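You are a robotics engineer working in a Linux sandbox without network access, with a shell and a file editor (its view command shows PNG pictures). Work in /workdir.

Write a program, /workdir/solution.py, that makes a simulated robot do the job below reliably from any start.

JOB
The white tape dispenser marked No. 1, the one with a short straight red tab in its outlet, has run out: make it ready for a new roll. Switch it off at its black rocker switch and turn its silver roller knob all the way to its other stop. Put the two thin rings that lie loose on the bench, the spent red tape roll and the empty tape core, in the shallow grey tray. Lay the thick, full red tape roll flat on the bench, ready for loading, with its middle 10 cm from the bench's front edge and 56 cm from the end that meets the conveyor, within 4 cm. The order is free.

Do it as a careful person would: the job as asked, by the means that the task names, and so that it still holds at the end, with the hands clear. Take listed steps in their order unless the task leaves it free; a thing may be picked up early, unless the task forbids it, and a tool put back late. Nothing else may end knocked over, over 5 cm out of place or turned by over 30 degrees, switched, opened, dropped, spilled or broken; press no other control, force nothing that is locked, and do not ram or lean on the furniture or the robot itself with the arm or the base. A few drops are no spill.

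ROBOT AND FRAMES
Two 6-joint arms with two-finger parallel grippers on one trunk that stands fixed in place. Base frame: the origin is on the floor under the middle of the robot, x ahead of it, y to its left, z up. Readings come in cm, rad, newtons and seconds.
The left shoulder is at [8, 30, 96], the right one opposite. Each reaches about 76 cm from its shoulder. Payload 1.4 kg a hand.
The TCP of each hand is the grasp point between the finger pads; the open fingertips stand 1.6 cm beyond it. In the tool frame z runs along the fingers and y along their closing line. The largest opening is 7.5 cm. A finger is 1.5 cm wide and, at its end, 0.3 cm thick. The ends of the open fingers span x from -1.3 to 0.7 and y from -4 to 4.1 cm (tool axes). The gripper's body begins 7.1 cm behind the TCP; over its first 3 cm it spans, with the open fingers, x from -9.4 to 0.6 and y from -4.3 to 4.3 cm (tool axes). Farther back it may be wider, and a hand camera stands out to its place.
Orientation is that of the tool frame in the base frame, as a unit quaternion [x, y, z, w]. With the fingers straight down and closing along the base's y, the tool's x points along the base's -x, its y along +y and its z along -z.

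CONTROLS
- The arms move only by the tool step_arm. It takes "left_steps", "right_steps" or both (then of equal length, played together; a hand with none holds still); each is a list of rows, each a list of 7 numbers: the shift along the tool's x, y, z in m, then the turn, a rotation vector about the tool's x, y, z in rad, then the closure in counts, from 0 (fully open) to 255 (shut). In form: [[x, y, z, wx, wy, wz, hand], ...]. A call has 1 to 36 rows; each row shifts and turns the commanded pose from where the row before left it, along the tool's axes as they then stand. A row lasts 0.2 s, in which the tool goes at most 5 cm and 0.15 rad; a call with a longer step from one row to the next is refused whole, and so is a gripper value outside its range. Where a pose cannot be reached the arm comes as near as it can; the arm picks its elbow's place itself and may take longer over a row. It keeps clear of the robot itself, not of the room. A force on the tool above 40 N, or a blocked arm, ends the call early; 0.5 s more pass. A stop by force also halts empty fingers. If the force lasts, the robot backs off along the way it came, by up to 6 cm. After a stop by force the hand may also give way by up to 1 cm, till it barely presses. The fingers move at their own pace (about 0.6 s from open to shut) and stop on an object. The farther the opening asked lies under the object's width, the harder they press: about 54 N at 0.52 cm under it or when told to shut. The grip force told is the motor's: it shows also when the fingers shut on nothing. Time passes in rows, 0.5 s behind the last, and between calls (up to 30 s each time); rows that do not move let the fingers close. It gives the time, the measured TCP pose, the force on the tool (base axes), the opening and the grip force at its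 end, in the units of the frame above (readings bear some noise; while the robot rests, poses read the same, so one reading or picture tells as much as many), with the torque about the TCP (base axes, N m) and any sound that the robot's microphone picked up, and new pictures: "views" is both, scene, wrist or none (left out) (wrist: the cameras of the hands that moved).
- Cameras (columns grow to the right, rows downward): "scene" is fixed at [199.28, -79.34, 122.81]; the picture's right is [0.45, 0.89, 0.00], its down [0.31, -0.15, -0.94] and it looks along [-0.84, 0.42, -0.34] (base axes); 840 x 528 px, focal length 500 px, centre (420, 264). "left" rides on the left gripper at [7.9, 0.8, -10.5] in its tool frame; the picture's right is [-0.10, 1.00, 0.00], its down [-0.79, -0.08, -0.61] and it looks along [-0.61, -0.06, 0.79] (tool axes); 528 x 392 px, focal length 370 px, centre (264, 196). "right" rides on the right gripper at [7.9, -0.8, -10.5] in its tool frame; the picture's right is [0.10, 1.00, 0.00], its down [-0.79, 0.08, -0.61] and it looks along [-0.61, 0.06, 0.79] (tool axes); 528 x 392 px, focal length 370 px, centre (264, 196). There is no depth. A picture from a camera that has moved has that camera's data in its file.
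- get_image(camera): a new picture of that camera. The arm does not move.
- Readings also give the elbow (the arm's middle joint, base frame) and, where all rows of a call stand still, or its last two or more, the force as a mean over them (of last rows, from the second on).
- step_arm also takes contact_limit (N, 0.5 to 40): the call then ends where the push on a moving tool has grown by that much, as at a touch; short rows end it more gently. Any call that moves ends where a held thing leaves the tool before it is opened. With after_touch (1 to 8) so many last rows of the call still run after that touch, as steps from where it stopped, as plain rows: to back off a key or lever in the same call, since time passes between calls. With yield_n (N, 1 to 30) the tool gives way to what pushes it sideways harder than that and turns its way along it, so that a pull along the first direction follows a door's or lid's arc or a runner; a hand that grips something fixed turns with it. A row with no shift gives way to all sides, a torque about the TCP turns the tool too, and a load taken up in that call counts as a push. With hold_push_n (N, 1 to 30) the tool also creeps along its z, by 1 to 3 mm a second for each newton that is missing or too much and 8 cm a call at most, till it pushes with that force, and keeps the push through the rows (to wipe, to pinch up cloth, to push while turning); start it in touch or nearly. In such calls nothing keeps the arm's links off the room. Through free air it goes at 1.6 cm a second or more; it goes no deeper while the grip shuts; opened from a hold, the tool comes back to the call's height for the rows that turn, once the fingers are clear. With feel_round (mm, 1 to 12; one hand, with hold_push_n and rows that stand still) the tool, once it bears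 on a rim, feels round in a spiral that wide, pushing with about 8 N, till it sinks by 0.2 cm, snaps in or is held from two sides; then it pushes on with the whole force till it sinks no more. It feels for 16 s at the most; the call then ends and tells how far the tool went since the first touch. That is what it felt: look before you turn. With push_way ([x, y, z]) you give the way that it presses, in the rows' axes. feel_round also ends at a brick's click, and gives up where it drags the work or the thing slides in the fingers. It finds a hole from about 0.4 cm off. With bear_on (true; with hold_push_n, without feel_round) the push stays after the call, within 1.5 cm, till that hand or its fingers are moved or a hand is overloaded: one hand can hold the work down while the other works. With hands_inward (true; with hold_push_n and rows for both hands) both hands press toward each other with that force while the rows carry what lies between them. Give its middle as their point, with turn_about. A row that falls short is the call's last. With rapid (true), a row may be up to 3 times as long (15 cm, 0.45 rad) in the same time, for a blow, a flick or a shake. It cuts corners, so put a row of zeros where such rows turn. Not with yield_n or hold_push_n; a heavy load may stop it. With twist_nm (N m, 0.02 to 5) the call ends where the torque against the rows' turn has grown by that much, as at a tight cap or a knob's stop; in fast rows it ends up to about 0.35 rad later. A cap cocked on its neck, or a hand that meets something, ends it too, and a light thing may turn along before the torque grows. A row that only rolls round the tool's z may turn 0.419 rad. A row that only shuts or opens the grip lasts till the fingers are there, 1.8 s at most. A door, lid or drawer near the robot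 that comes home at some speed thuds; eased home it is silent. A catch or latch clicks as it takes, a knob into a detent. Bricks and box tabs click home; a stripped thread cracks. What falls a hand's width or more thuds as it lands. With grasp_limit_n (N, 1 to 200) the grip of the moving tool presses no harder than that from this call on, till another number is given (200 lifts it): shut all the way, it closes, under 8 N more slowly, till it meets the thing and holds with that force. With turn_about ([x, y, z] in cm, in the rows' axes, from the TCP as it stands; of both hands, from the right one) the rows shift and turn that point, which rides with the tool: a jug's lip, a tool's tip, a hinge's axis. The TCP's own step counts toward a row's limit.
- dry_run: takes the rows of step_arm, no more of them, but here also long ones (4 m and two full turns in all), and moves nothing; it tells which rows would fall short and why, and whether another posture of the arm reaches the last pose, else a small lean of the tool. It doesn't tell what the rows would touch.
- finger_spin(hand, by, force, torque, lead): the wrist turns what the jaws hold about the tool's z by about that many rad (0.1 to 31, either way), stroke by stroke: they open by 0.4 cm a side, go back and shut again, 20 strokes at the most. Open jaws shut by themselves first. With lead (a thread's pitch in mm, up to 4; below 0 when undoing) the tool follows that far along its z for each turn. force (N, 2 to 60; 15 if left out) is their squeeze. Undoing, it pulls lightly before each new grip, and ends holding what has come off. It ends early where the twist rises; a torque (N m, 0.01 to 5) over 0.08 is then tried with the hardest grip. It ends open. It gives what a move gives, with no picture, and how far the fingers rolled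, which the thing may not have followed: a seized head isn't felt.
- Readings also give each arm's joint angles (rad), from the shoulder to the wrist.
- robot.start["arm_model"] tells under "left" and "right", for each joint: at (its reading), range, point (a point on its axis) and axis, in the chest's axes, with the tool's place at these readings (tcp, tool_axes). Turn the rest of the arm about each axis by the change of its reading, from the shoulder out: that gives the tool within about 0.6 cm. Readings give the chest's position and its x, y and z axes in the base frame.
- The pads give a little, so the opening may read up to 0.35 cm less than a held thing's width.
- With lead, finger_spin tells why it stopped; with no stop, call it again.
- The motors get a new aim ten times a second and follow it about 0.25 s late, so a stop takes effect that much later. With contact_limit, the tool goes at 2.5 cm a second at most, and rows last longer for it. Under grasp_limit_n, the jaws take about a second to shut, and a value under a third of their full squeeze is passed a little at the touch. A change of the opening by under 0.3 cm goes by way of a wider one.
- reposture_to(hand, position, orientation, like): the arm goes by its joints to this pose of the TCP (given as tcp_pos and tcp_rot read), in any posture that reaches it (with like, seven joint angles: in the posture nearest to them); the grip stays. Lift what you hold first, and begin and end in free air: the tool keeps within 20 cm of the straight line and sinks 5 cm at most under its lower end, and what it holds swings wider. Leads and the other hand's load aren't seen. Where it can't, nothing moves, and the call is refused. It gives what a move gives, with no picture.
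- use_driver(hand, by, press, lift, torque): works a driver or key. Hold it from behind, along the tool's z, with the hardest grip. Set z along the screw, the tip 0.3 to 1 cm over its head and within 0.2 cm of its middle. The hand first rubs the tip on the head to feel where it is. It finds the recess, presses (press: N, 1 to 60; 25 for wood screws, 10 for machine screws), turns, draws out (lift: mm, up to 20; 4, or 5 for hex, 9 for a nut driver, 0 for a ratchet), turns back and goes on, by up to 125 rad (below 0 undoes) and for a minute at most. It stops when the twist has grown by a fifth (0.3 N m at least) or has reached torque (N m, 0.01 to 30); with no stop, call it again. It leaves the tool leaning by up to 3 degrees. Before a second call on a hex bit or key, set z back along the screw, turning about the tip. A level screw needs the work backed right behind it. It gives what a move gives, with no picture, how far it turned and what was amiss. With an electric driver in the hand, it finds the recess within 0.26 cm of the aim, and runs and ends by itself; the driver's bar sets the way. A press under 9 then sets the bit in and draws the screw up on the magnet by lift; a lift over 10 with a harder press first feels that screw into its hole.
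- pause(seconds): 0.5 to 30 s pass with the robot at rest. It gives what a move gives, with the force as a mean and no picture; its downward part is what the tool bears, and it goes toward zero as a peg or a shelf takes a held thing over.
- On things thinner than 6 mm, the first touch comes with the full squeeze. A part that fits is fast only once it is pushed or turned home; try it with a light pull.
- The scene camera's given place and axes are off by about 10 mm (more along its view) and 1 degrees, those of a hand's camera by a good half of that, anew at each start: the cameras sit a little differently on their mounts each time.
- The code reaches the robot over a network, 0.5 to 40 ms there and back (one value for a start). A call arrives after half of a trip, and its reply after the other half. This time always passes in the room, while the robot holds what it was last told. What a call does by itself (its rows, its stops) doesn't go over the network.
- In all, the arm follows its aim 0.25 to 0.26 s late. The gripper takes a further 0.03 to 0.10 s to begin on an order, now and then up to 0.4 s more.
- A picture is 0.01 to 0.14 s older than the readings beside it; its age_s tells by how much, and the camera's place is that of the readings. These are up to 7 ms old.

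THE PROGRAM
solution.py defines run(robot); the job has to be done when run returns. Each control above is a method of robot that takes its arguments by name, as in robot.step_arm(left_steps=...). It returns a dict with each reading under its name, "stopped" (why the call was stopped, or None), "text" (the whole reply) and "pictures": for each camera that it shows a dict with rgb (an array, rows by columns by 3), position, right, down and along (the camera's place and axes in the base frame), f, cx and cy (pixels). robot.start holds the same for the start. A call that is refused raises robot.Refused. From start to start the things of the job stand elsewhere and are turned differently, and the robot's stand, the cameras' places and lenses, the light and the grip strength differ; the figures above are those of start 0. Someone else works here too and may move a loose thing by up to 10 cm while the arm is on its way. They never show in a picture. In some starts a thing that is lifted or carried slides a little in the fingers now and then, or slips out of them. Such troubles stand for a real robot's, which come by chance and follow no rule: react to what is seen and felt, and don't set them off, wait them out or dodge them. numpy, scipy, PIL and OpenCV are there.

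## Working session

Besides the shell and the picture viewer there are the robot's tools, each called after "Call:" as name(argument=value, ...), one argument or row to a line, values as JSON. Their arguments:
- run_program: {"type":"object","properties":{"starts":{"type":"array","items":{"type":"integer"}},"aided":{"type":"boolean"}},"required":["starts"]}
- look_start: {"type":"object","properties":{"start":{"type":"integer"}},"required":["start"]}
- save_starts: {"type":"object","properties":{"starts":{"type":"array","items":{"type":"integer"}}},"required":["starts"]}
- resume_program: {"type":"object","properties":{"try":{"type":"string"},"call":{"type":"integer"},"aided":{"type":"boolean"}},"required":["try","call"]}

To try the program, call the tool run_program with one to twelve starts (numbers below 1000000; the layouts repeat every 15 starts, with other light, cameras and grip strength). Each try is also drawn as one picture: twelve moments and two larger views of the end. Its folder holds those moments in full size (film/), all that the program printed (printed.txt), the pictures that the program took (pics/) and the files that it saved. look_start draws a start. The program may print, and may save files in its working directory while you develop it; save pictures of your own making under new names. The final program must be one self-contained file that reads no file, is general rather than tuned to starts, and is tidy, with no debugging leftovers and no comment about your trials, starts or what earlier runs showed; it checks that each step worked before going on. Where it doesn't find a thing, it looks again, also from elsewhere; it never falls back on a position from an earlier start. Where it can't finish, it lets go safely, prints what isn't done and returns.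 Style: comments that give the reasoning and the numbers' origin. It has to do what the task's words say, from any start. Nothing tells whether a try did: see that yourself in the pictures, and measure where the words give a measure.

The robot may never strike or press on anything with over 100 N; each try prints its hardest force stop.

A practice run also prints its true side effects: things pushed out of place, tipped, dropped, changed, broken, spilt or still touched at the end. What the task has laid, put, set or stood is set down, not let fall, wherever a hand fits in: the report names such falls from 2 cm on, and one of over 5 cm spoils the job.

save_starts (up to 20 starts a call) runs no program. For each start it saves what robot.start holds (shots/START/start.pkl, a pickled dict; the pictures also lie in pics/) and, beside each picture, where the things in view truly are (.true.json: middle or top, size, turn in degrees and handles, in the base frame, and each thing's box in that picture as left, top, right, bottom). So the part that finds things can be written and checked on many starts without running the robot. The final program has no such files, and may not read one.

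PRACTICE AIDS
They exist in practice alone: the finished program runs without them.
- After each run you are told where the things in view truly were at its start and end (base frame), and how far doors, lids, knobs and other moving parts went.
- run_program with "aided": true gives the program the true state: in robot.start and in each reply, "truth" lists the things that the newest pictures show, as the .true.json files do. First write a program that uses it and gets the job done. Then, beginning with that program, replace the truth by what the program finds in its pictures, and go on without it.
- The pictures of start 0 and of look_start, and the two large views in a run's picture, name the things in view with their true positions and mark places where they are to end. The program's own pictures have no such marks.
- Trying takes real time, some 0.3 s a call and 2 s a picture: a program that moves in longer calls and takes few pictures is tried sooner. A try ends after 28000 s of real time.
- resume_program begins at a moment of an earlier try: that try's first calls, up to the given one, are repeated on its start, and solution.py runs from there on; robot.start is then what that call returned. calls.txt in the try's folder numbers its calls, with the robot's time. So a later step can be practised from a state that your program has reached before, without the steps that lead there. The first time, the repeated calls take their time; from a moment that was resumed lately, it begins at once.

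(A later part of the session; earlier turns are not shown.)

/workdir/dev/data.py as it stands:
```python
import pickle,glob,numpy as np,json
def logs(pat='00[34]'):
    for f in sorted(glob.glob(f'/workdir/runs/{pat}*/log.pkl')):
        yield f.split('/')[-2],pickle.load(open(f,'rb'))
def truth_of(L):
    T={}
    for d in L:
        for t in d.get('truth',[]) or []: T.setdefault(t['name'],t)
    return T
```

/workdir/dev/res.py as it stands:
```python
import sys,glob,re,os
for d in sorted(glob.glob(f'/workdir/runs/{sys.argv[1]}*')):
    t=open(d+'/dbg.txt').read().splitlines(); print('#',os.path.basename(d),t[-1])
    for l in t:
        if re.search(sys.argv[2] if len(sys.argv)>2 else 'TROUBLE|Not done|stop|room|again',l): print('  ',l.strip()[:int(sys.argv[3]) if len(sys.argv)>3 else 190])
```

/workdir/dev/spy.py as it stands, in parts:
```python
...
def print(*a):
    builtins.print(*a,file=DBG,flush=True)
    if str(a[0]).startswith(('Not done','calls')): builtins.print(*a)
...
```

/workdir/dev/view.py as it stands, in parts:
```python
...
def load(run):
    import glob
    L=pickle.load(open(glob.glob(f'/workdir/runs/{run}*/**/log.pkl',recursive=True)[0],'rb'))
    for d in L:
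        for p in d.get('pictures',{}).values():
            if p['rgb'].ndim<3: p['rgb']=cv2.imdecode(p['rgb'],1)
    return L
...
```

```bash
cd /workdir/dev; python res.py 012 | cut -c1-220 | head -90; cat h.py
```

```text
# 012_start25 calls 784 time 1386.0 real 1072 cpu 200
   TROUBLE the rocker does not show that it is off #30 spen[59.2, -10.7, 79.0]0 empt[70.4, -8.1, 79.0]0 tape[63.2, 32.7, 79.0]0 wast[70.0, 9.0, 80.5]0
   TROUBLE a ring is not where it was #136 spen[68.8, 13.8, 79.4]0 empt[70.4, -8.1, 79.0]0 tape[63.2, 32.7, 79.0]0 wast[70.0, 9.0, 80.5]0
   TROUBLE a ring is not where it was #157 spen[68.8, 13.8, 79.4]0 empt[70.4, -8.1, 79.0]0 tape[63.2, 32.7, 79.0]0 wast[70.0, 9.0, 80.5]0
   TROUBLE a ring is not where it was #178 spen[68.8, 13.8, 79.4]0 empt[70.4, -8.1, 79.0]0 tape[63.2, 32.7, 79.0]0 wast[70.0, 9.0, 80.5]0
   TROUBLE a ring is not where it was #199 spen[68.8, 13.8, 79.4]0 empt[70.4, -8.1, 79.0]0 tape[63.2, 32.7, 79.0]0 wast[70.0, 9.0, 80.5]0
   TROUBLE not both thin rings are to be seen in the tray #210 spen[68.8, 13.8, 79.4]0 empt[70.4, -8.1, 79.0]0 tape[63.2, 32.7, 79.0]0 wast[70.0, 9.0, 80.5]0
   TROUBLE a ring is not where it was #230 spen[68.8, 13.8, 79.4]0 empt[70.4, -8.1, 79.0]0 tape[63.2, 32.7, 79.0]0 wast[70.0, 9.0, 80.5]0
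   TROUBLE a ring is not where it was #251 spen[68.8, 13.8, 79.4]0 empt[70.4, -8.1, 79.0]0 tape[63.2, 32.7, 79.0]0 wast[70.0, 9.0, 80.5]0
   TROUBLE a ring is not where it was #272 spen[68.8, 13.8, 79.4]0 empt[70.4, -8.1, 79.0]0 tape[63.2, 32.7, 79.0]0 wast[70.0, 9.0, 80.5]0
   TROUBLE a ring is not where it was #293 spen[68.8, 13.8, 79.4]0 empt[70.4, -8.1, 79.0]0 tape[63.2, 32.7, 79.0]0 wast[70.0, 9.0, 80.5]0
   TROUBLE a ring is not where it was #314 spen[68.8, 13.8, 79.4]0 empt[70.4, -8.1, 79.0]0 tape[63.2, 32.7, 79.0]0 wast[70.0, 9.0, 80.5]0
   TROUBLE not both thin rings are to be seen in the tray #325 spen[68.8, 13.8, 79.4]0 empt[70.4, -8.1, 79.0]0 tape[63.2, 32.7, 79.0]0 wast[70.0, 9.0, 80.5]0
   TROUBLE a ring is not where it was #345 spen[68.8, 13.8, 79.4]0 empt[70.4, -8.1, 79.0]0 tape[63.2, 32.7, 79.0]0 wast[70.0, 9.0, 80.5]0
   TROUBLE a ring is not where it was #366 spen[68.8, 13.8, 79.4]0 empt[70.4, -8.1, 79.0]0 tape[63.2, 32.7, 79.0]0 wast[70.0, 9.0, 80.5]0
   TROUBLE a ring is not where it was #389 spen[68.8, 13.8, 79.4]0 empt[70.4, -8.1, 79.0]0 tape[63.2, 32.7, 79.0]0 wast[70.0, 9.0, 80.5]0
   TROUBLE a ring is not where it was #410 spen[68.8, 13.8, 79.4]0 empt[70.4, -8.1, 79.0]0 tape[63.2, 32.7, 79.0]0 wast[70.0, 9.0, 80.5]0
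   TROUBLE a ring is not where it was #432 spen[68.8, 13.8, 79.4]0 empt[70.4, -8.1, 79.0]0 tape[63.2, 32.7, 79.0]0 wast[70.0, 9.0, 80.5]0
   TROUBLE not both thin rings are to be seen in the tray #444 spen[68.8, 13.8, 79.4]0 empt[70.4, -8.1, 79.0]0 tape[63.2, 32.7, 79.0]0 wast[70.0, 9.0, 80.5]0
   TROUBLE a ring is not where it was #464 spen[68.8, 13.8, 79.4]0 empt[70.4, -8.1, 79.0]0 tape[63.2, 32.7, 79.0]0 wast[70.0, 9.0, 80.5]0
   TROUBLE a ring is not where it was #486 spen[68.8, 13.8, 79.4]0 empt[70.4, -8.1, 79.0]0 tape[63.2, 32.7, 79.0]0 wast[70.0, 9.0, 80.5]0
   TROUBLE a ring is not where it was #507 spen[68.8, 13.8, 79.4]0 empt[70.4, -8.1, 79.0]0 tape[63.2, 32.7, 79.0]0 wast[70.0, 9.0, 80.5]0
   TROUBLE a ring is not where it was #528 spen[68.8, 13.8, 79.4]0 empt[70.4, -8.1, 79.0]0 tape[63.2, 32.7, 79.0]0 wast[70.0, 9.0, 80.5]0
   TROUBLE a ring is not where it was #549 spen[68.8, 13.8, 79.4]0 empt[70.4, -8.1, 79.0]0 tape[63.2, 32.7, 79.0]0 wast[70.0, 9.0, 80.5]0
   TROUBLE not both thin rings are to be seen in the tray #560 spen[68.8, 13.8, 79.4]0 empt[70.4, -8.1, 79.0]0 tape[63.2, 32.7, 79.0]0 wast[70.0, 9.0, 80.5]0
   TROUBLE a ring is not where it was #580 spen[68.8, 13.8, 79.4]0 empt[70.4, -8.1, 79.0]0 tape[63.2, 32.7, 79.0]0 wast[70.0, 9.0, 80.5]0
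   TROUBLE a ring is not where it was #601 spen[68.8, 13.8, 79.4]0 empt[70.4, -8.1, 79.0]0 tape[63.2, 32.7, 79.0]0 wast[70.0, 9.0, 80.5]0
   TROUBLE the ring came down on something #636 spen[68.8, 13.8, 79.4]0 empt[60.5, -5.7, 79.9]13 tape[63.2, 32.7, 79.0]0 wast[70.0, 9.0, 80.5]0
   TROUBLE a ring is not where it was #701 spen[68.8, 13.8, 79.4]0 empt[66.3, -11.6, 79.0]0 tape[63.2, 32.7, 79.0]0 wast[70.0, 9.0, 80.5]0
# 012_start31 calls 196 time 285.9 real 277 cpu 34
   TROUBLE a ring is not where it was #153 spen[63.4, 18.4, 79.4]0 empt[68.7, 10.4, 79.4]0 tape[58.3, 34.0, 79.0]0 wast[64.9, 13.9, 80.5]0
# 012_start32 calls 203 time 297.1 real 292 cpu 39
   TROUBLE the ring is not in the fingers #90 spen[54.5, -1.3, 79.0]0 empt[65.0, -4.0, 79.0]0 tape[54.3, 39.9, 79.0]0 wast[65.0, 14.0, 80.5]0
# 012_start34 calls 296 time 582.1 real 573 cpu 185
   stop: stopped in row 11 (left hand): the held thing left the tool; the commanded pose is now the measured one [55.34  0.71 89.74] [-2.4  1.9 -0.8]
   TROUBLE the left arm was stopped on its way #161 spen[63.9, 13.2, 79.4]0 empt[66.7, 4.4, 79.4]0 tape[58.4, 11.4, 80.8]13 wast[65.0, 8.9, 80.5]0
   TROUBLE the full roll is not to be seen #182 spen[63.9, 13.2, 79.4]0 empt[66.7, 4.4, 79.4]0 tape[58.4, 11.4, 80.8]13 wast[65.0, 8.9, 80.5]0
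   room -0.09118186277401463
   TROUBLE the full roll is not to be seen #204 spen[63.9, 13.2, 79.4]0 empt[66.7, 4.4, 79.4]0 tape[58.4, 11.4, 80.8]13 wast[65.0, 8.9, 80.5]0
   room -0.005176223266478708
   TROUBLE the full roll is not to be seen #225 spen[63.9, 13.2, 79.4]0 empt[66.7, 4.4, 79.4]0 tape[58.4, 11.4, 80.8]13 wast[65.0, 8.9, 80.5]0
   room -0.2644833900930199
   TROUBLE the full roll is not to be seen #247 spen[63.9, 13.2, 79.4]0 empt[66.7, 4.4, 79.4]0 tape[58.4, 11.4, 80.8]13 wast[65.0, 8.9, 80.5]0
   room -0.26533680468890264
   TROUBLE the full roll is not to be seen #269 spen[63.9, 13.2, 79.4]0 empt[66.7, 4.4, 79.4]0 tape[58.4, 11.4, 80.8]13 wast[65.0, 8.9, 80.5]0
   room -0.1660185874682374
   TROUBLE the full roll is not to be seen #291 spen[63.9, 13.2, 79.4]0 empt[66.7, 4.4, 79.4]0 tape[58.4, 11.4, 80.8]13 wast[65.0, 8.9, 80.5]0
   room -0.04818738582772708
   Not done: the full roll is not laid ready (the full roll is not to be seen).
exec(open('/workdir/dev/a_geom.py').read()+open('/workdir/dev/b_see.py').read()+open('/workdir/dev/b2_see.py').read())
from data import *
from view import sheet
import time
def views(L,side,nm=3):
    ds=[d for d in L if side in d.get('pictures',{})]
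    m=Mount(side,[d['pictures'][side] for d in ds[:nm]])
    return m,[(d,View(d['pictures'][side],m,d[side+'_tcp_pos'],d[side+'_width'])) for d in ds]
def overlay(v,items,tag):
    im=v.rgb[:,:,::-1].copy()
    im[v.clear==0]//=2
    for s,model in items:
        e=model(s.local(v.place(s.tilt)[0]))
        for u in v.project(s.at(e[:,:3]),s.tilt):
            if np.abs(u).max()<2000: cv2.circle(im,tuple(np.round(u-.5).astype(int).tolist()),1,(255,255,0),-1)
    cv2.putText(im,tag,(5,15),0,.5,(0,255,255),1)
    return im
np.set_printoptions(precision=2,suppress=True,linewidth=150)
```

```bash
cd /workdir/dev; head -75 ../runs/012_start25/dbg.txt | cut -c1-230; echo ....; grep -n "came down" -B16 -A22 ../runs/012_start25/dbg.txt | cut -c1-230
```

```text
== switch_off
   mount right [-0.41 -0.03 -0.05] 0.902725
   tab [ 57.25 -30.9   92.44   0.13  -0.     0.  ] 0.9527027027027027 0.0
   front 0.34 [ 52.98 -30.48  78.  ] [1. 0. 0.]
   disp [ 56.66 -30.89  92.81   0.12   0.     0.  ] 0.97 0.97 tip [-1.62 -0.47  8.14] [7.0, 70.0]
   disp [ 56.65 -30.89  92.79   0.12   0.     0.  ] 0.96 0.88 tip [0.62 0.08 5.66] [7.0, 70.0]
   rocker 1.1999999999999997 9.445041427784277
   disp [ 56.56 -30.9   92.84   0.12   0.    -0.  ] 0.94 0.67 tip [0.8  0.   2.29] [7.0, 70.0]
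   disp [ 56.51 -30.88  92.88   0.12   0.    -0.  ] 0.93 0.61 tip [0.58 0.02 1.38] [7.0, 70.0]
   pressed [ 0.82 -0.03  0.68] [ 5.2 -1.3  3.4]
   disp [ 56.59 -31.    92.71   0.12  -0.01   0.01] 0.97 0.8 tip [0.76 0.08 7.04] [-7.0, 70.0]
   disp [ 56.56 -31.1   92.83   0.12   0.    -0.01] 0.95 0.66 tip [0.36 0.21 2.45] [-7.0, 70.0]
   disp [ 56.56 -31.1   92.82   0.12   0.    -0.  ] 0.93 0.64 tip [0.53 0.09 1.97] [-7.0, 70.0]
   pressed [ 1.45 -0.11  0.05] [-1.   0.2  2.8]
   disp [ 56.55 -31.07  92.69   0.12  -0.01   0.01] 0.97 0.78 tip [ 0.8  -0.01  7.15] [-7.0, 70.0]
TROUBLE the rocker does not show that it is off #30 spen[59.2, -10.7, 79.0]0 empt[70.4, -8.1, 79.0]0 tape[63.2, 32.7, 79.0]0 wast[70.0, 9.0, 80.5]0
== switch_off
   disp [ 56.65 -31.19  92.78   0.12  -0.    -0.01] 0.98 0.96 tip [-2.62  0.33  9.04] [-7.0, 70.0]
   disp [ 56.61 -31.05  92.86   0.12   0.    -0.  ] 0.98 0.74 tip [-0.97  0.01  5.02] [-7.0, 70.0]
   rocker 0.9124999999999999 -5.9780385186553575
== turn_knob
   disp [ 56.49 -31.13  92.84   0.12   0.     0.  ] 0.95 0.84 tip [0.14 5.86 5.87] [-7.0, 70.0]
   knob -69.0 [-7.0, 70.0]
   disp [ 56.49 -31.1   93.07   0.12   0.01   0.  ] 0.97 0.89 tip [0.21 5.69 5.05] [-7.0, 70.0]
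   disp [ 56.38 -31.11  93.02   0.12   0.     0.  ] 0.94 0.86 tip [0.59 5.79 3.26] [-7.0, 70.0]
   gripped [0.25 5.75 0.16] 1.82
   disp [ 56.44 -31.08  92.8    0.12  -0.02   0.  ] 0.96 0.78 tip [0.17 5.76 6.17] [-7.0, 5.8]
   knob -3.0000000000000004 [-7.0, 5.8]
   disp [ 56.5  -31.07  93.05   0.12   0.02  -0.  ] 0.96 0.89 tip [0.47 5.73 5.15] [-7.0, 5.8]
   disp [ 56.41 -31.06  93.02   0.12   0.     0.  ] 0.94 0.86 tip [0.47 5.87 3.1 ] [-7.0, 5.8]
   gripped [0.28 5.63 0.53] 1.77
   disp [ 56.44 -31.04  92.83   0.12  -0.02  -0.  ] 0.95 0.8 tip [0.27 5.87 6.25] [-7.0, -51.5]
   knob 45.0 [-7.0, -51.5]
   disp [ 56.46 -31.06  92.99   0.12   0.02  -0.  ] 0.98 0.92 tip [0.56 5.79 5.2 ] [-7.0, -51.5]
   disp [ 56.36 -31.11  93.     0.12   0.     0.  ] 0.92 0.79 tip [0.38 5.86 2.48] [-7.0, -51.5]
   gripped [0.31 5.76 0.64] 1.81
   disp [ 56.44 -31.03  92.77   0.12  -0.02  -0.  ] 0.95 0.8 tip [0.2  5.64 6.35] [-7.0, -70.0]
   knob 66.0 [-7.0, -70.0]
== find_end
   front 0.26 [ 54.02 -50.36  77.38] [1.   0.02 0.  ]
   end 0.94 [ 61.31 -64.31  78.  ]
   front 0.23 [ 54.36 -55.41  77.38] [1.   0.02 0.  ]
   end 0.91 [ 62.26 -64.27  78.  ]
== park
== clear_rings
   mount left [-0.38  0.39  0.36] 0.91083264
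   front 0.93 [53.05 30.51 78.  ] [ 1.   -0.07  0.  ]
   front 0.98 [53.63  9.81 78.  ] [ 1.   -0.09  0.  ]
   front 0.89 [53.14 -7.82 78.  ] [ 1.   -0.05  0.  ]
   yaw [0.08 0.1  0.06] (array([ 53.61, -17.29,  77.79]), array([1.  , 0.01, 0.  ]))
   survey 3 [70.62  9.73 77.46]0.92/0.79 [ 59.42 -10.17  78.66]0.98/1.00 [71.1  -7.33 78.06]0.95/0.88 [62.97 33.78 78.73]0.96/1.00 0.01 #94 spen[59.2, -10.7, 79.0]0 empt[70.4, -8.1, 79.0]0 tape[63.2, 32.7, 79.0]0 wast[70.0, 9.0, 8
   pinch left 0.9 2.7 [f-1 p40 a210 s7]
   ring [ 59.47 -10.59  78.79] 0.94 0.89 tip [51.13 -6.3  88.79] #97 spen[59.2, -10.7, 79.0]0 empt[70.4, -8.1, 79.0]0 tape[63.2, 32.7, 79.0]0 wast[70.0, 9.0, 80.5]0
   ring [ 59.25 -11.03  78.75] 0.93 0.93 tip [53.22 -8.68 85.16] #99 spen[59.2, -10.7, 79.0]0 empt[70.4, -8.1, 79.0]0 tape[63.2, 32.7, 79.0]0 wast[70.0, 9.0, 80.5]0
   down [-0.32  0.08 -0.12] [-8.5  6.4  1.3]
   shut [-0.21 -0.08 -0.18] [-1.8  1.2  2.2] 0.39
   place [69.11 13.59 79.15] 1.9 [f-1 p40 a210 s7]
   tray cells 0 278
   low [ 0.03 -0.06 -0.35] [2.4 0.1 1. ] 0.38 #113 spen[68.7, 13.7, 79.9]7 empt[70.4, -8.1, 79.0]0 tape[63.2, 32.7, 79.0]0 wast[70.0, 9.0, 80.5]0
   survey 3 [70.51  9.83 77.91]0.93/0.82 [70.77 -7.1  78.75]0.96/0.96 [69.11 14.32 78.86]1.00/0.65 [62.19 33.68 79.26]0.94/1.00 0.02 #126 spen[68.8, 13.8, 79.4]0 empt[70.4, -8.1, 79.0]0 tape[63.2, 32.7, 79.0]0 wast[70.0, 9.0, 80.5
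   pinch right 6.9 8.7 [f-1 p10 a190 s35]
   pinch left 10.7 12.8 [f-1 p30 a180 s42]
== <lambda>
   pinch right 6.9 8.7 [f-1 p10 a190 s35]
   ring [70.69 -8.67 77.48] 1.0 0.96 tip [59.6  -6.81 89.84] #131 spen[68.8, 13.8, 79.4]0 empt[70.4, -8.1, 79.0]0 tape[63.2, 32.7, 79.0]0 wast[70.0, 9.0, 80.5]0
   pinch right 6.2 6.9 [f1 p40 a140 s28]
   ring [70.81 -8.4  77.3 ] 1.0 0.61 tip [59.35 -9.46 88.8 ] #133 spen[68.8, 13.8, 79.4]0 empt[70.4, -8.1, 79.0]0 tape[63.2, 32.7, 79.0]0 wast[70.0, 9.0, 80.5]0
   ring [70.81 -8.4  77.3 ] 0.0 0.0 tip [62.93 -7.53 92.77] #136 spen[68.8, 13.8, 79.4]0 empt[70.4, -8.1, 79.0]0 tape[63.2, 32.7, 79.0]0 wast[70.0, 9.0, 80.5]0
TROUBLE a ring is not where it was #136 spen[68.8, 13.8, 79.4]0 empt[70.4, -8.1, 79.0]0 tape[63.2, 32.7, 79.0]0 wast[70.0, 9.0, 80.5]0
== park
   survey 3 [70.5   9.76 77.94]0.94/0.82 [70.72 -7.06 78.76]0.98/0.95 [68.38 14.4  79.05]1.00/0.71 [62.14 33.64 79.29]0.97/1.00 0.02 #147 spen[68.8, 13.8, 79.4]0 empt[70.4, -8.1, 79.0]0 tape[63.2, 32.7, 79.0]0 wast[70.0, 9.0, 80.5
   pinch right 6.8 8.7 [f-1 p10 a190 s35]
   pinch left 10.9 13.1 [f-1 p30 a180 s42]
== <lambda>
   pinch right 6.8 8.7 [f-1 p10 a190 s35]
....
298-   pinch right 6.4 7.2 [f1 p40 a140 s28]
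299-   ring [70.74 -8.39 77.32] 1.0 0.61 tip [59.27 -9.41 88.91] #598 spen[68.8, 13.8, 79.4]0 empt[70.4, -8.1, 79.0]0 tape[63.2, 32.7, 79.0]0 wast[70.0, 9.0, 80.5]0
300-   ring [70.74 -8.39 77.32] 0.0 0.0 tip [63.03 -7.43 92.94] #601 spen[68.8, 13.8, 79.4]0 empt[70.4, -8.1, 79.0]0 tape[63.2, 32.7, 79.0]0 wast[70.0, 9.0, 80.5]0
301-TROUBLE a ring is not where it was #601 spen[68.8, 13.8, 79.4]0 empt[70.4, -8.1, 79.0]0 tape[63.2, 32.7, 79.0]0 wast[70.0, 9.0, 80.5]0
302-== park
303-   survey 3 [70.48  9.79 77.98]0.95/0.83 [70.87 -7.18 78.72]0.97/0.95 [69.08 14.21 78.8 ]0.95/0.69 [61.94 33.59 79.28]0.96/1.00 0.02 #612 spen[68.8, 13.8, 79.4]0 empt[70.4, -8.1, 79.0]0 tape[63.2, 32.7, 79.0]0 wast[70.0, 9.0, 
304-   pinch right 7.0 8.8 [f-1 p10 a180 s35]
305-   pinch left 12.1 12.9 [f-1 p40 a190 s42]
306-== <lambda>
307-   pinch right 7.0 8.8 [f-1 p10 a180 s35]
308-   ring [71.11 -8.99 77.45] 0.99 1.0 tip [63.02 -3.32 89.9 ] #617 spen[68.8, 13.8, 79.4]0 empt[70.4, -8.1, 79.0]0 tape[63.2, 32.7, 79.0]0 wast[70.0, 9.0, 80.5]0
309-   ring [70.94 -8.89 77.4 ] 1.0 0.94 tip [62.45 -8.31 82.59] #619 spen[68.8, 13.8, 79.4]0 empt[70.4, -8.1, 79.0]0 tape[63.2, 32.7, 79.0]0 wast[70.0, 9.0, 80.5]0
310-   down [0.06 0.07 0.06] [ 8.9  3.4 -0.8]
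311-   shut [ 0.43  0.23 -0.02] [-3.5 -1.9  3.8] 0.21
312-   place [60.86 -5.79 77.4 ] 1.8 [f-1 p10 a200 s14]
313-   low [-0.14  0.03  1.43] [-12.1  -5.2  12.1] 0.21 #636 spen[68.8, 13.8, 79.4]0 empt[60.5, -5.7, 79.9]13 tape[63.2, 32.7, 79.0]0 wast[70.0, 9.0, 80.5]0
314:TROUBLE the ring came down on something #636 spen[68.8, 13.8, 79.4]0 empt[60.5, -5.7, 79.9]13 tape[63.2, 32.7, 79.0]0 wast[70.0, 9.0, 80.5]0
315-== park
316-   survey 3 [70.44  9.73 78.03]0.96/0.82 [71.26 -7.45 78.71]0.95/1.00 [68.37 14.35 78.97]1.00/0.70 [61.92 33.69 79.27]0.96/1.00 0.02 #657 spen[68.8, 13.8, 79.4]0 empt[71.1, -8.6, 79.0]0 tape[63.2, 32.7, 79.0]0 wast[70.0, 9.0, 
317-   pinch right 7.3 9.3 [f-1 p10 a180 s35]
318-   pinch left 11.0 11.9 [f-1 p40 a190 s42]
319-== <lambda>
320-   pinch right 7.3 9.3 [f-1 p10 a180 s35]
321-   ring [71.7  -9.52 77.42] 1.0 1.0 tip [62.87 -3.94 89.53] #662 spen[68.8, 13.8, 79.4]0 empt[71.1, -8.6, 79.0]0 tape[63.2, 32.7, 79.0]0 wast[70.0, 9.0, 80.5]0
322-   ring [71.68 -9.42 77.36] 1.0 0.91 tip [63.54 -8.63 83.63] #664 spen[68.8, 13.8, 79.4]0 empt[71.1, -8.6, 79.0]0 tape[63.2, 32.7, 79.0]0 wast[70.0, 9.0, 80.5]0
323-   down [-0.32 -0.09 -0.1 ] [-15.6  -6.3   2.9]
324-   shut [ 0.27  0.04 -0.32] [-0.3 -0.1  3.9] 0.25
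325-   place [61.24 -6.06 77.36] 2.0 [f-1 p10 a200 s14]
326-   low [-0.01  0.06  1.03] [-10.6  -5.    8.7] 0.25 #681 spen[68.8, 13.8, 79.4]0 empt[60.9, -6.0, 80.0]15 tape[63.2, 32.7, 79.0]0 wast[70.0, 9.0, 80.5]0
327-== park
328-   survey 3 [70.43  9.7  78.05]0.98/0.82 [60.86 -5.92 78.86]0.96/0.98 [68.54 14.33 78.93]1.00/0.67 [62.2  33.79 79.28]0.97/1.00 0.02 #696 spen[68.8, 13.8, 79.4]0 empt[60.7, -6.3, 79.0]0 tape[63.2, 32.7, 79.0]0 wast[70.0, 9.0, 
329-   pinch left 3.4 5.1 [f1 p40 a140 s21]
330-   ring [60.53 -6.04 78.49] 1.0 0.68 tip [50.39 -7.13 89.42] #699 spen[68.8, 13.8, 79.4]0 empt[60.7, -6.3, 79.0]0 tape[63.2, 32.7, 79.0]0 wast[70.0, 9.0, 80.5]0
331-   ring [60.13 -6.27 78.35] 0.16 0.8 tip [53.1  -5.8  85.43] #701 spen[68.8, 13.8, 79.4]0 empt[66.3, -11.6, 79.0]0 tape[63.2, 32.7, 79.0]0 wast[70.0, 9.0, 80.5]0
332-TROUBLE a ring is not where it was #701 spen[68.8, 13.8, 79.4]0 empt[66.3, -11.6, 79.0]0 tape[63.2, 32.7, 79.0]0 wast[70.0, 9.0, 80.5]0
333-== clear_rings
334-   survey 3 [70.54  9.95 77.97]1.00/0.82 [ 66.71 -11.14  78.53]0.99/0.87 [68.78 14.46 78.79]1.00/0.64 [62.49 33.7  79.05]0.94/1.00 0.02 #711 spen[68.8, 13.8, 79.4]0 empt[66.3, -11.6, 79.0]0 tape[63.2, 32.7, 79.0]0 wast[70.0, 9
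335-   pinch left 8.0 9.7 [f1 p40 a130 s35]
336-   ring [ 66.51 -11.25  78.41] 1.0 0.62 tip [54.58 -8.85 88.12] #714 spen[68.8, 13.8, 79.4]0 empt[66.3, -11.6, 79.0]0 tape[63.2, 32.7, 79.0]0 wast[70.0, 9.0, 80.5]0
```

```bash
cd /workdir/dev; grep -n "lay_roll" -A22 ../runs/012_start34/dbg.txt | head -40| cut -c1-230; ls ../runs/012_start34 ../runs/012_start34/film; sed -n 150,165p ../runs/012_start34/calls.txt | cut -c1-250
```

```text
62:== lay_roll
63-   goal [58.71 -8.57 78.17] [58.74 28.47 78.86]
64-   pinch left 0.2 0.5 [f-1 p40 a220 s0]
65-   ring [59.13 28.02 78.13] 0.79 0.81 tip [49.99 30.97 88.79] #149 spen[63.6, 13.6, 79.4]0 empt[65.9, 5.5, 79.4]0 tape[59.6, 27.6, 79.0]0 wast[65.1, 8.9, 80.5]0
66-   ring [59.52 27.65 77.93] 0.79 0.91 tip [52.22 28.29 84.51] #151 spen[63.6, 13.6, 79.4]0 empt[65.9, 5.5, 79.4]0 tape[59.6, 27.6, 79.0]0 wast[65.1, 8.9, 80.5]0
67-   down [0.7  0.03 0.02] [2.6 0.4 0.7]
68-   shut [ 0.66 -0.08 -0.04] [-0.6 -0.2  1.8] 2.58
69-   place [58.71 -8.57 77.93] 0.3 [f-1 p40 a210 s7]
70-   stop: stopped in row 11 (left hand): the held thing left the tool; the commanded pose is now the measured one [55.34  0.71 89.74] [-2.4  1.9 -0.8]
71-TROUBLE the left arm was stopped on its way #161 spen[63.9, 13.2, 79.4]0 empt[66.7, 4.4, 79.4]0 tape[58.4, 11.4, 80.8]13 wast[65.0, 8.9, 80.5]0
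72:== lay_roll
73-   survey 3 [65.43  9.6  77.79]1.00/0.92 [67.49  4.57 78.05]0.80/1.00 0.02 #171 spen[63.9, 13.2, 79.4]0 empt[66.7, 4.4, 79.4]0 tape[58.4, 11.4, 80.8]13 wast[65.0, 8.9, 80.5]0
74-   survey 4 [65.43  9.61 77.79]1.00/0.92 [67.5   4.55 78.05]0.79/1.00 0.02 #173 spen[63.9, 13.2, 79.4]0 empt[66.7, 4.4, 79.4]0 tape[58.4, 11.4, 80.8]13 wast[65.0, 8.9, 80.5]0
75-   survey 5 [65.43  9.61 77.79]1.00/0.92 [67.51  4.55 78.04]0.79/1.00 0.02 #175 spen[63.9, 13.2, 79.4]0 empt[66.7, 4.4, 79.4]0 tape[58.4, 11.4, 80.8]13 wast[65.0, 8.9, 80.5]0
76-   survey 6 [65.43  9.61 77.79]1.00/0.92 [67.33  4.44 78.17]0.85/0.95 0.02 #177 spen[63.9, 13.2, 79.4]0 empt[66.7, 4.4, 79.4]0 tape[58.4, 11.4, 80.8]13 wast[65.0, 8.9, 80.5]0
77-   survey 7 [65.43  9.61 77.79]1.00/0.92 [67.33  4.44 78.17]0.85/0.95 0.02 #179 spen[63.9, 13.2, 79.4]0 empt[66.7, 4.4, 79.4]0 tape[58.4, 11.4, 80.8]13 wast[65.0, 8.9, 80.5]0
78-   survey 8 [65.43  9.61 77.79]1.00/0.92 [67.33  4.44 78.17]0.85/0.95 0.02 #182 spen[63.9, 13.2, 79.4]0 empt[66.7, 4.4, 79.4]0 tape[58.4, 11.4, 80.8]13 wast[65.0, 8.9, 80.5]0
79-TROUBLE the full roll is not to be seen #182 spen[63.9, 13.2, 79.4]0 empt[66.7, 4.4, 79.4]0 tape[58.4, 11.4, 80.8]13 wast[65.0, 8.9, 80.5]0
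80-   room -0.09118186277401463
81:== lay_roll
82-   survey 3 [65.43  9.53 77.78]1.00/0.91 [67.57  4.52 78.03]0.79/1.00 0.02 #192 spen[63.9, 13.2, 79.4]0 empt[66.7, 4.4, 79.4]0 tape[58.4, 11.4, 80.8]13 wast[65.0, 8.9, 80.5]0
83-   survey 4 [65.42  9.53 77.78]1.00/0.91 [67.57  4.52 78.03]0.79/1.00 0.02 #194 spen[63.9, 13.2, 79.4]0 empt[66.7, 4.4, 79.4]0 tape[58.4, 11.4, 80.8]13 wast[65.0, 8.9, 80.5]0
84-   survey 5 [65.42  9.53 77.78]1.00/0.91 [67.57  4.52 78.04]0.79/1.00 0.02 #197 spen[63.9, 13.2, 79.4]0 empt[66.7, 4.4, 79.4]0 tape[58.4, 11.4, 80.8]13 wast[65.0, 8.9, 80.5]0
85-   survey 6 [65.42  9.53 77.78]1.00/0.91 [67.35  4.41 78.14]0.84/0.96 0.02 #199 spen[63.9, 13.2, 79.4]0 empt[66.7, 4.4, 79.4]0 tape[58.4, 11.4, 80.8]13 wast[65.0, 8.9, 80.5]0
86-   survey 7 [65.42  9.53 77.78]1.00/0.91 [67.35  4.41 78.14]0.84/0.96 0.02 #201 spen[63.9, 13.2, 79.4]0 empt[66.7, 4.4, 79.4]0 tape[58.4, 11.4, 80.8]13 wast[65.0, 8.9, 80.5]0
87-   survey 8 [65.42  9.53 77.78]1.00/0.91 [67.35  4.41 78.14]0.84/0.96 0.02 #204 spen[63.9, 13.2, 79.4]0 empt[66.7, 4.4, 79.4]0 tape[58.4, 11.4, 80.8]13 wast[65.0, 8.9, 80.5]0
88-TROUBLE the full roll is not to be seen #204 spen[63.9, 13.2, 79.4]0 empt[66.7, 4.4, 79.4]0 tape[58.4, 11.4, 80.8]13 wast[65.0, 8.9, 80.5]0
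89-   room -0.005176223266478708
90:== lay_roll
91-   survey 3 [65.66  9.86 77.44]1.00/0.77 [67.61  4.71 78.03]0.79/1.00 0.03 #214 spen[63.9, 13.2, 79.4]0 empt[66.7, 4.4, 79.4]0 tape[58.4, 11.4, 80.8]13 wast[65.0, 8.9, 80.5]0
92-   survey 4 [65.41  9.51 77.8 ]1.00/0.92 [67.67  4.75 78.05]0.80/1.00 0.02 #216 spen[63.9, 13.2, 79.4]0 empt[66.7, 4.4, 79.4]0 tape[58.4, 11.4, 80.8]13 wast[65.0, 8.9, 80.5]0
93-   survey 5 [65.66  9.86 77.44]1.00/0.77 [67.57  4.69 78.03]0.80/1.00 0.03 #218 spen[63.9, 13.2, 79.4]0 empt[66.7, 4.4, 79.4]0 tape[58.4, 11.4, 80.8]13 wast[65.0, 8.9, 80.5]0
94-   survey 6 [65.41  9.51 77.8 ]1.00/0.92 [67.36  4.42 78.12]0.87/0.93 0.02 #220 spen[63.9, 13.2, 79.4]0 empt[66.7, 4.4, 79.4]0 tape[58.4, 11.4, 80.8]13 wast[65.0, 8.9, 80.5]0
95-   survey 7 [65.66  9.86 77.44]1.00/0.77 [67.34  4.44 78.15]0.87/0.90 0.03 #222 spen[63.9, 13.2, 79.4]0 empt[66.7, 4.4, 79.4]0 tape[58.4, 11.4, 80.8]13 wast[65.0, 8.9, 80.5]0
96-   survey 8 [65.41  9.51 77.8 ]1.00/0.92 [67.36  4.42 78.12]0.87/0.93 0.02 #225 spen[63.9, 13.2, 79.4]0 empt[66.7, 4.4, 79.4]0 tape[58.4, 11.4, 80.8]13 wast[65.0, 8.9, 80.5]0
97-TROUBLE the full roll is not to be seen #225 spen[63.9, 13.2, 79.4]0 empt[66.7, 4.4, 79.4]0 tape[58.4, 11.4, 80.8]13 wast[65.0, 8.9, 80.5]0
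98-   room -0.2644833900930199
99:== lay_roll
100-   survey 3 [65.66  9.68 77.4 ]1.00/0.75 [67.57  4.54 78.02]0.80/1.00 0.03 #235 spen[63.9, 13.2, 79.4]0 empt[66.7, 4.4, 79.4]0 tape[58.4, 11.4, 80.8]13 wast[65.0, 8.9, 80.5]0
101-   survey 4 [65.4   9.57 77.8 ]1.00/0.92 [67.58  4.56 78.01]0.80/1.00 0.02 #237 spen[63.9, 13.2, 79.4]0 empt[66.7, 4.4, 79.4]0 tape[58.4, 11.4, 80.8]13 wast[65.0, 8.9, 80.5]0
../runs/012_start34:
calls.txt
dbg.txt
film
film.png
log.pkl
pics
printed.txt
solution.py

../runs/012_start34/film:
00_0s.png
01_22s.png
02_47s.png
03_82s.png
04_104s.png
05_136s.png
06_172s.png
07_220s.png
08_276s.png
09_395s.png
10_493s.png
11_582s.png
150 221.3 s step_arm
151 222.0 s step_arm
152 223.8 s step_arm
153 226.0 s step_arm
154 226.9 s step_arm
155 227.6 s step_arm
156 228.5 s step_arm
157 229.3 s step_arm
158 230.8 s step_arm
159 231.7 s step_arm
160 232.6 s step_arm
161 235.2 s step_arm
162 236.8 s step_arm
163 238.1 s step_arm
164 239.3 s step_arm
165 240.0 s step_arm
```

```bash
cd /workdir/dev; python view.py 012_start34 '1[67][0-9]lay_,18[0-2]lay_' 3 1; cat ../runs/012_start34/printed.txt; python - <<'E'
from view import load
L=load('012_start34')
for i in range(153,166):
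    d=L[i]; print(i,d['time_s'],d['left_tcp_pos'],d['left_width'],d['left_gripper_force'],d['left_force'],len(d['kw'].get('left_steps',[])),d.get('stopped'),{k:d[k] for k in d if 'sound' in k})
E
```

```text
Not done: the full roll is not laid ready (the full roll is not to be seen).
calls 296 time 582.1 real 573 cpu 185
153 226.0 [55.97, 24.92, 79.49] 5.28 0.2 [2.6, 0.4, 0.7] 7 None {}
154 226.9 [55.92, 24.87, 79.42] 3.87 0.0 [0.7, 0.0, 1.3] 1 None {}
155 227.6 [55.92, 24.87, 79.42] 3.87 0.5 [0.6, 0.7, 3.1] 1 None {}
156 228.5 [55.93, 24.82, 79.43] 2.58 57.4 [-0.7, 0.4, 1.8] 1 None {}
157 229.3 [55.93, 24.81, 79.43] 2.58 56.5 [-0.6, -0.2, 1.8] 1 None {}
158 230.8 [54.76, 24.82, 84.57] 2.58 56.8 [0.1, 0.2, -4.5] 5 None {}
159 231.7 [55.72, 24.87, 86.83] 2.58 56.7 [8.3, 0.5, -2.3] 2 None {}
160 232.6 [55.73, 24.97, 89.11] 2.58 58.0 [-0.2, -0.6, -3.7] 1 None {}
161 235.2 [54.84, 1.15, 91.16] 0.0 43.9 [-2.4, 1.9, -0.8] 14 stopped in row 11 (left hand): the held thing left the tool; the commanded pose is now the measured one {}
162 236.8 [54.79, 1.17, 91.11] 1.02 0.1 [-2.4, 1.2, -0.8] 1 None {}
163 238.1 [54.87, 1.35, 96.5] 1.02 0.1 [-1.2, 0.5, -2.8] 4 None {}
164 239.3 [54.83, 1.34, 96.76] 7.46 0.1 [-1.8, 0.2, -3.1] 1 None {}
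165 240.0 [54.83, 1.34, 96.77] 7.46 0.0 [-1.1, -0.1, -1.3] 1 None {}
```

View /tmp/a.png

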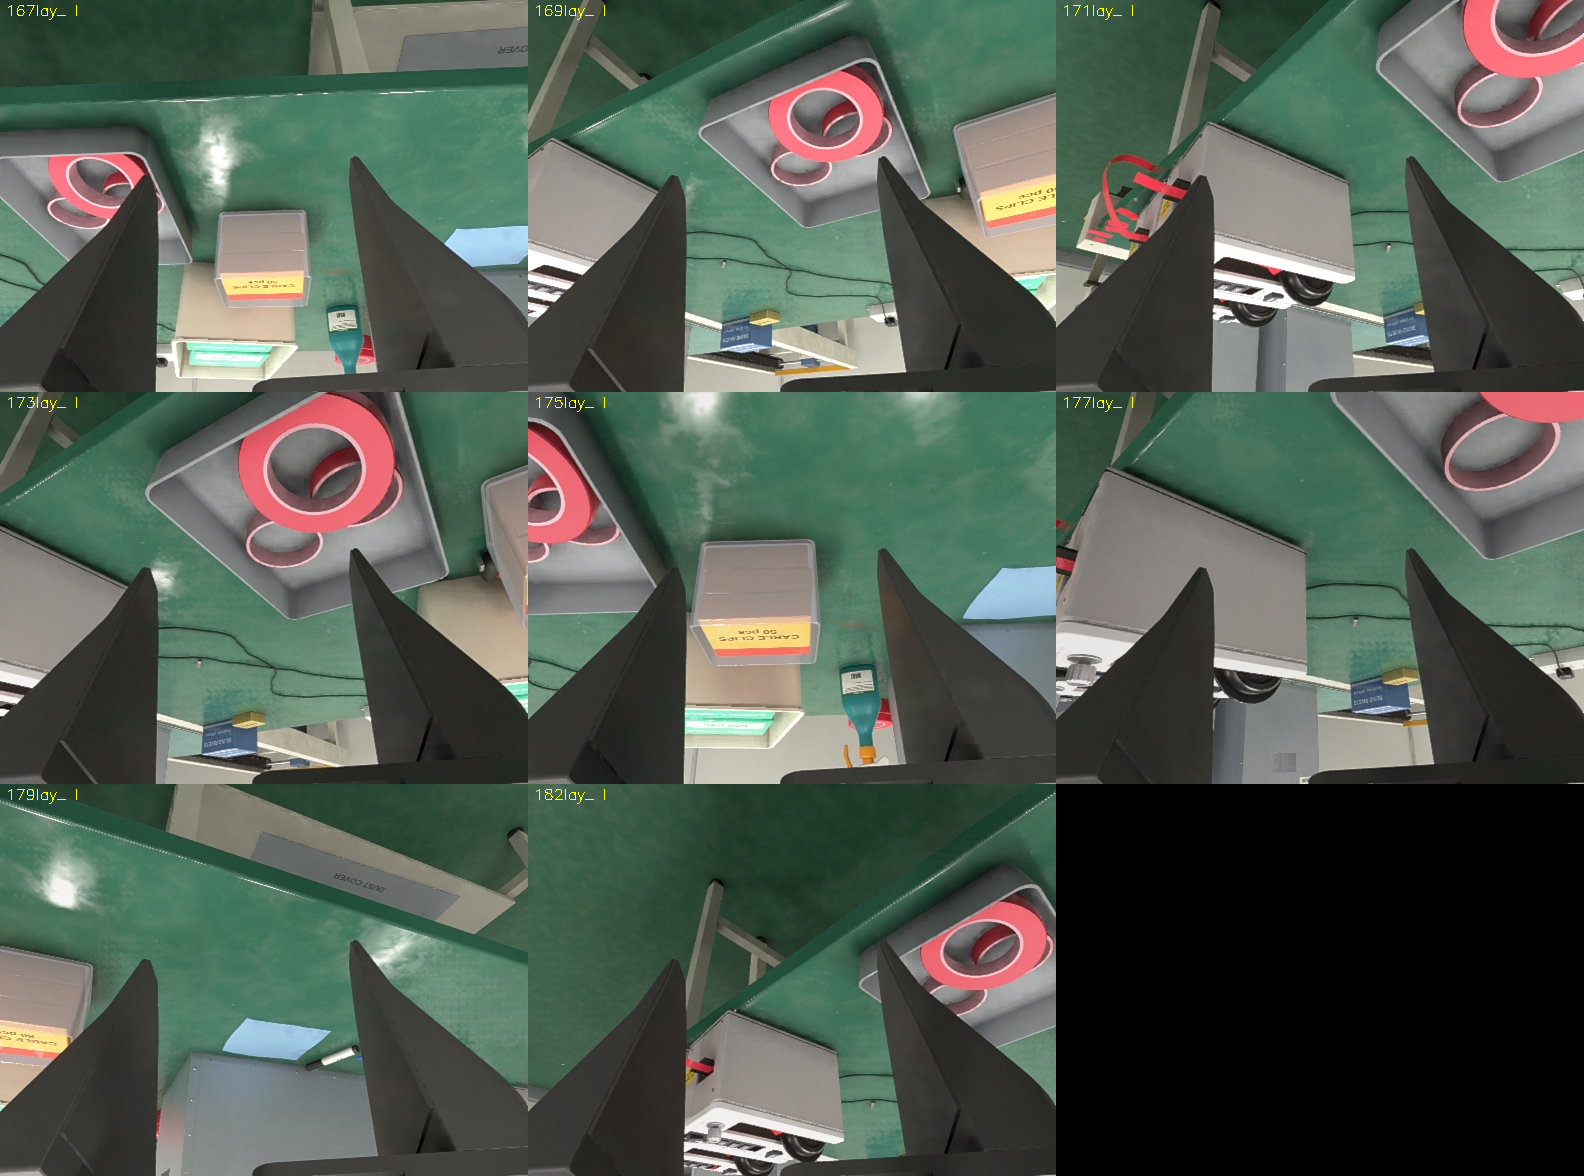

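```bash
cd /workdir/dev
python view.py 012_start25 '1[3-9]swit,2[0-9]swit,3[3-9]swit,133.*,136.*' 4 0.75; grep -h "pressed\|rocker" ../runs/012*/dbg.txt ../runs/01[01]*/printed.txt ../runs/00[789]*/printed.txt; grep -n -B8 -A8 "not in the fingers" ../runs/012_start32/dbg.txt | cut -c1-220
```

```text
   rocker 1.1999999999999997 9.445041427784277
   pressed [ 0.82 -0.03  0.68] [ 5.2 -1.3  3.4]
   pressed [ 1.45 -0.11  0.05] [-1.   0.2  2.8]
TROUBLE the rocker does not show that it is off #30 spen[59.2, -10.7, 79.0]0 empt[70.4, -8.1, 79.0]0 tape[63.2, 32.7, 79.0]0 wast[70.0, 9.0, 80.5]0
   rocker 0.9124999999999999 -5.9780385186553575
   rocker 1.1749999999999998 8.319235110190357
   pressed [ 0.96 -0.12  0.65] [5.1 0.3 4.9]
   rocker 0.925 -5.794879434096118
   rocker 1.1875 9.781256443130001
   pressed [ 0.76 -0.07  0.7 ] [5.5 0.6 6.8]
   rocker 0.95 -4.8728670826490035
   rocker 1.1875 9.954686693431013
   pressed [0.84 0.1  0.63] [ 4.5 -0.2  8.9]
   rocker 0.9375000000000002 -5.898798070121308
   rocker 1.2125 10.159489614096696
   pressed [ 0.87 -0.03  0.62] [ 4.1 -0.2  3.6]
   rocker 0.925 -5.9532581493944825
   rocker 1.1999999999999997 9.44141603902119
   pressed [ 0.89 -0.01  0.65] [ 6.8 -0.3  8. ]
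   rocker 0.925 -5.765796793604774
41-   front 0.73 [48.79 -6.99 78.  ] [1.   0.02 0.  ]
42-   yaw [-0.03 -0.05 -0.03] (array([48.76, -8.11, 77.97]), array([ 1.  , -0.01,  0.  ]))
43-   survey 3 [64.8  12.91 78.61]0.99/0.90 [54.26 -5.59 78.67]0.93/1.00 [65.21 -6.11 78.14]0.99/0.83 [54.85 40.05 78.84]0.79/0.86 -0.02 #78 spen[54.5, -4.0, 79.0]0 empt[65.0, -4.0, 79.0]0 tape[54.3, 39.9, 79.0]0 wast[65
44-   pinch left 0.0 0.5 [f-1 p30 a200 s0]
45-   ring [54.17 -4.78 79.46] 0.84 0.93 tip [48.28 -1.35 89.5 ] #81 spen[54.5, -4.0, 79.0]0 empt[65.0, -4.0, 79.0]0 tape[54.3, 39.9, 79.0]0 wast[65.0, 14.0, 80.5]0
46-   ring [54.19 -5.17 79.13] 0.75 1.0 tip [49.33 -2.56 86.42] #83 spen[54.5, -4.0, 79.0]0 empt[65.0, -4.0, 79.0]0 tape[54.3, 39.9, 79.0]0 wast[65.0, 14.0, 80.5]0
47-   down [ 0.68 -1.14  0.59] [-2.6  2.1  6. ]
48-   shut [ 0.24 -0.82 -0.16] [-2.3  1.3  4.8] 0.01
49:TROUBLE the ring is not in the fingers #90 spen[54.5, -1.3, 79.0]0 empt[65.0, -4.0, 79.0]0 tape[54.3, 39.9, 79.0]0 wast[65.0, 14.0, 80.5]0
50-== clear_rings
51-   survey 3 [64.8  12.83 78.84]0.99/0.92 [64.7  -5.89 79.09]0.99/0.94 [53.49 -2.61 79.7 ]0.96/1.00 [54.17 39.85 79.61]0.81/0.93 -0.02 #102 spen[54.5, -1.3, 79.0]0 empt[65.0, -4.0, 79.0]0 tape[54.3, 39.9, 79.0]0 wast[6
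52-   pinch left 0.0 0.5 [f-1 p30 a230 s0]
53-   ring [53.7  -2.34 79.73] 0.9 0.93 tip [46.14 -1.91 90.93] #105 spen[54.5, -1.3, 79.0]0 empt[65.0, -4.0, 79.0]0 tape[54.3, 39.9, 79.0]0 wast[65.0, 14.0, 80.5]0
54-   ring [53.84 -2.33 79.52] 0.91 1.0 tip [47.96 -3.03 86.46] #107 spen[54.5, -1.3, 79.0]0 empt[65.0, -4.0, 79.0]0 tape[54.3, 39.9, 79.0]0 wast[65.0, 14.0, 80.5]0
55-   down [-0.05  0.02  0.21] [-2.3  0.9  1.6]
56-   shut [-0.11  0.02  0.11] [-4.5  2.   0.7] 0.37
57-   place [60.37 12.91 79.92] 0.5 [f-1 p30 a250 s0]
```

View /tmp/a.png

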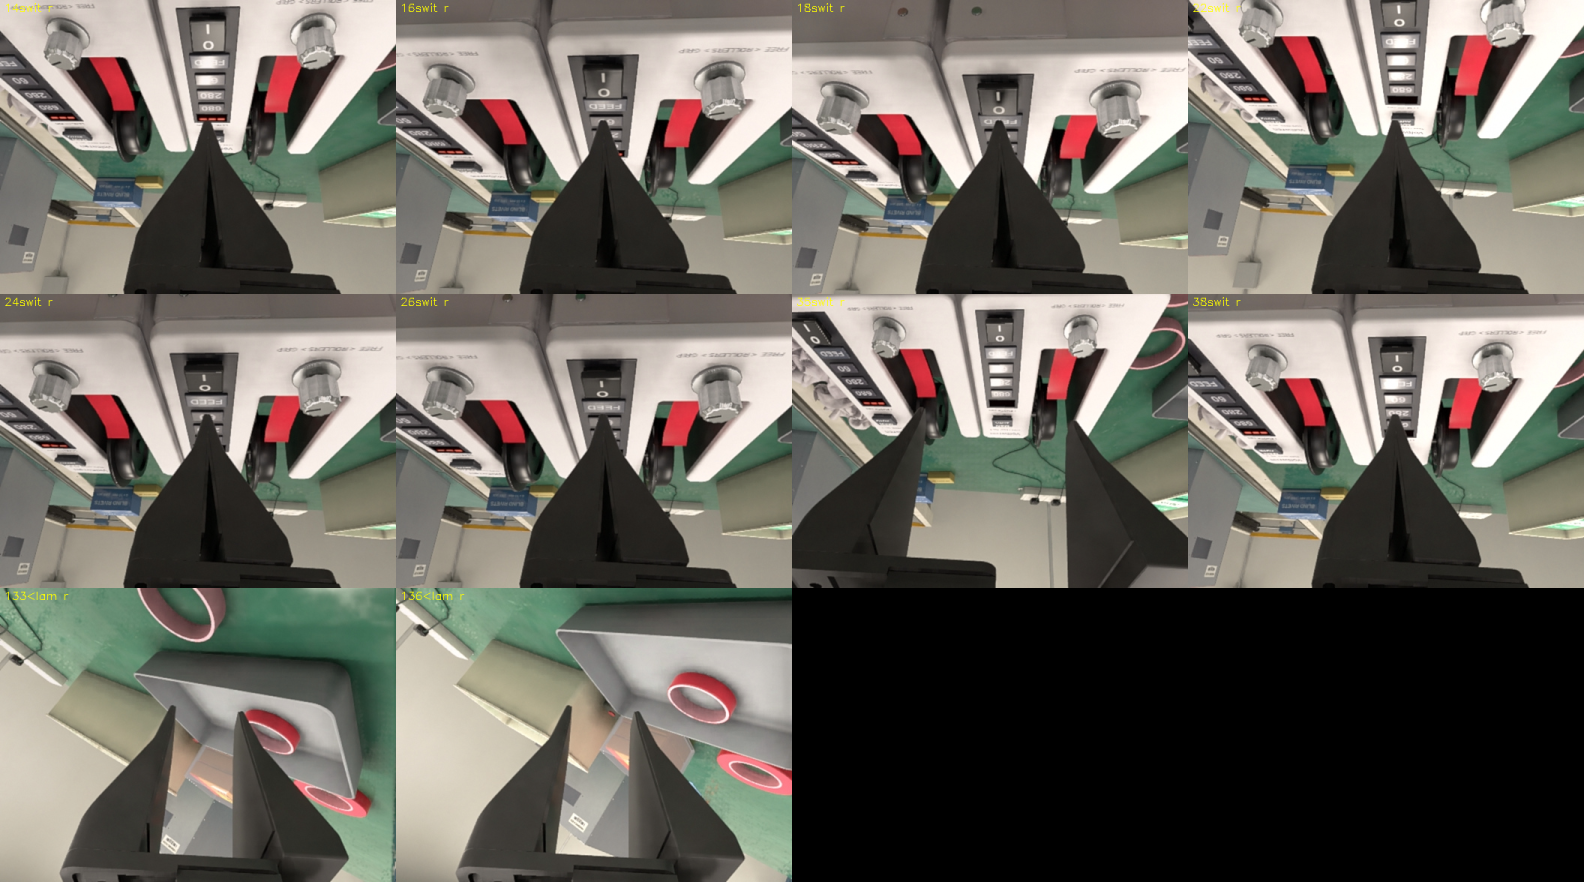

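```bash
cd /workdir/dev; cp -r /workdir/dev /workdir/dev_bak2; python - <<'E'
from view import load
L=load('012_start34')
for t in L[169]['truth']: print(t)
for run in ['012_start31','012_start32','012_start25']:
    L=load(run)
    print(run,[(i,d['tag'],d['left_width']) for i,d in enumerate(L) if 'left_width' in d and d['left_gripper_force']>30 and L[i-1].get('left_gripper_force',0)<30])
E
python view.py 012_start32 '8[0-9]clea,9[0-9]clea,10[5-7]clea' 4 0.75
```

```text
{'name': 'spent tape roll', 'centre': [63.9, 13.2, 79.4], 'size': [8.5, 8.5, 2.0], 'yaw': -89.0, 'tilt': 0, 'foot_top_z': [78.4, 80.4]}
{'name': 'waste tray', 'centre': [65.0, 8.9, 80.5], 'size': [20.0, 27.0, 5.0], 'yaw': -90.0, 'tilt': 0, 'foot_top_z': [78.0, 83.0]}
{'name': 'empty tape core', 'centre': [66.7, 4.4, 79.4], 'size': [8.4, 8.4, 2.0], 'yaw': -98.0, 'tilt': 0, 'foot_top_z': [78.4, 80.4]}
{'name': 'tape roll', 'centre': [58.4, 11.4, 80.8], 'size': [12.5, 12.5, 2.0], 'yaw': 159.0, 'tilt': 13, 'foot_top_z': [77.8, 83.8]}
{'name': 'bench dispenser corner', 'top': [103.0, -12.0, 78.0], 'size': [100.0, 104.0], 'yaw': -90.0}
{'name': 'first tape dispenser', 'centre': [58.3, -25.9, 85.7], 'size': [13.7, 22.9, 15.4], 'yaw': -82.0, 'tilt': 0, 'foot_top_z': [78.0, 93.4]}
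012_start31 [(88, '88clea', 0.35), (125, '125clea', 0.27), (173, '173lay_', 2.51)]
012_start32 [(89, '89clea', 0.01), (113, '113clea', 0.37), (145, '145clea', 0.29), (180, '180lay_', 2.56)]
012_start25 [(104, '104clea', 0.39), (722, '722clea', 0.27), (759, '759lay_', 2.55)]
```

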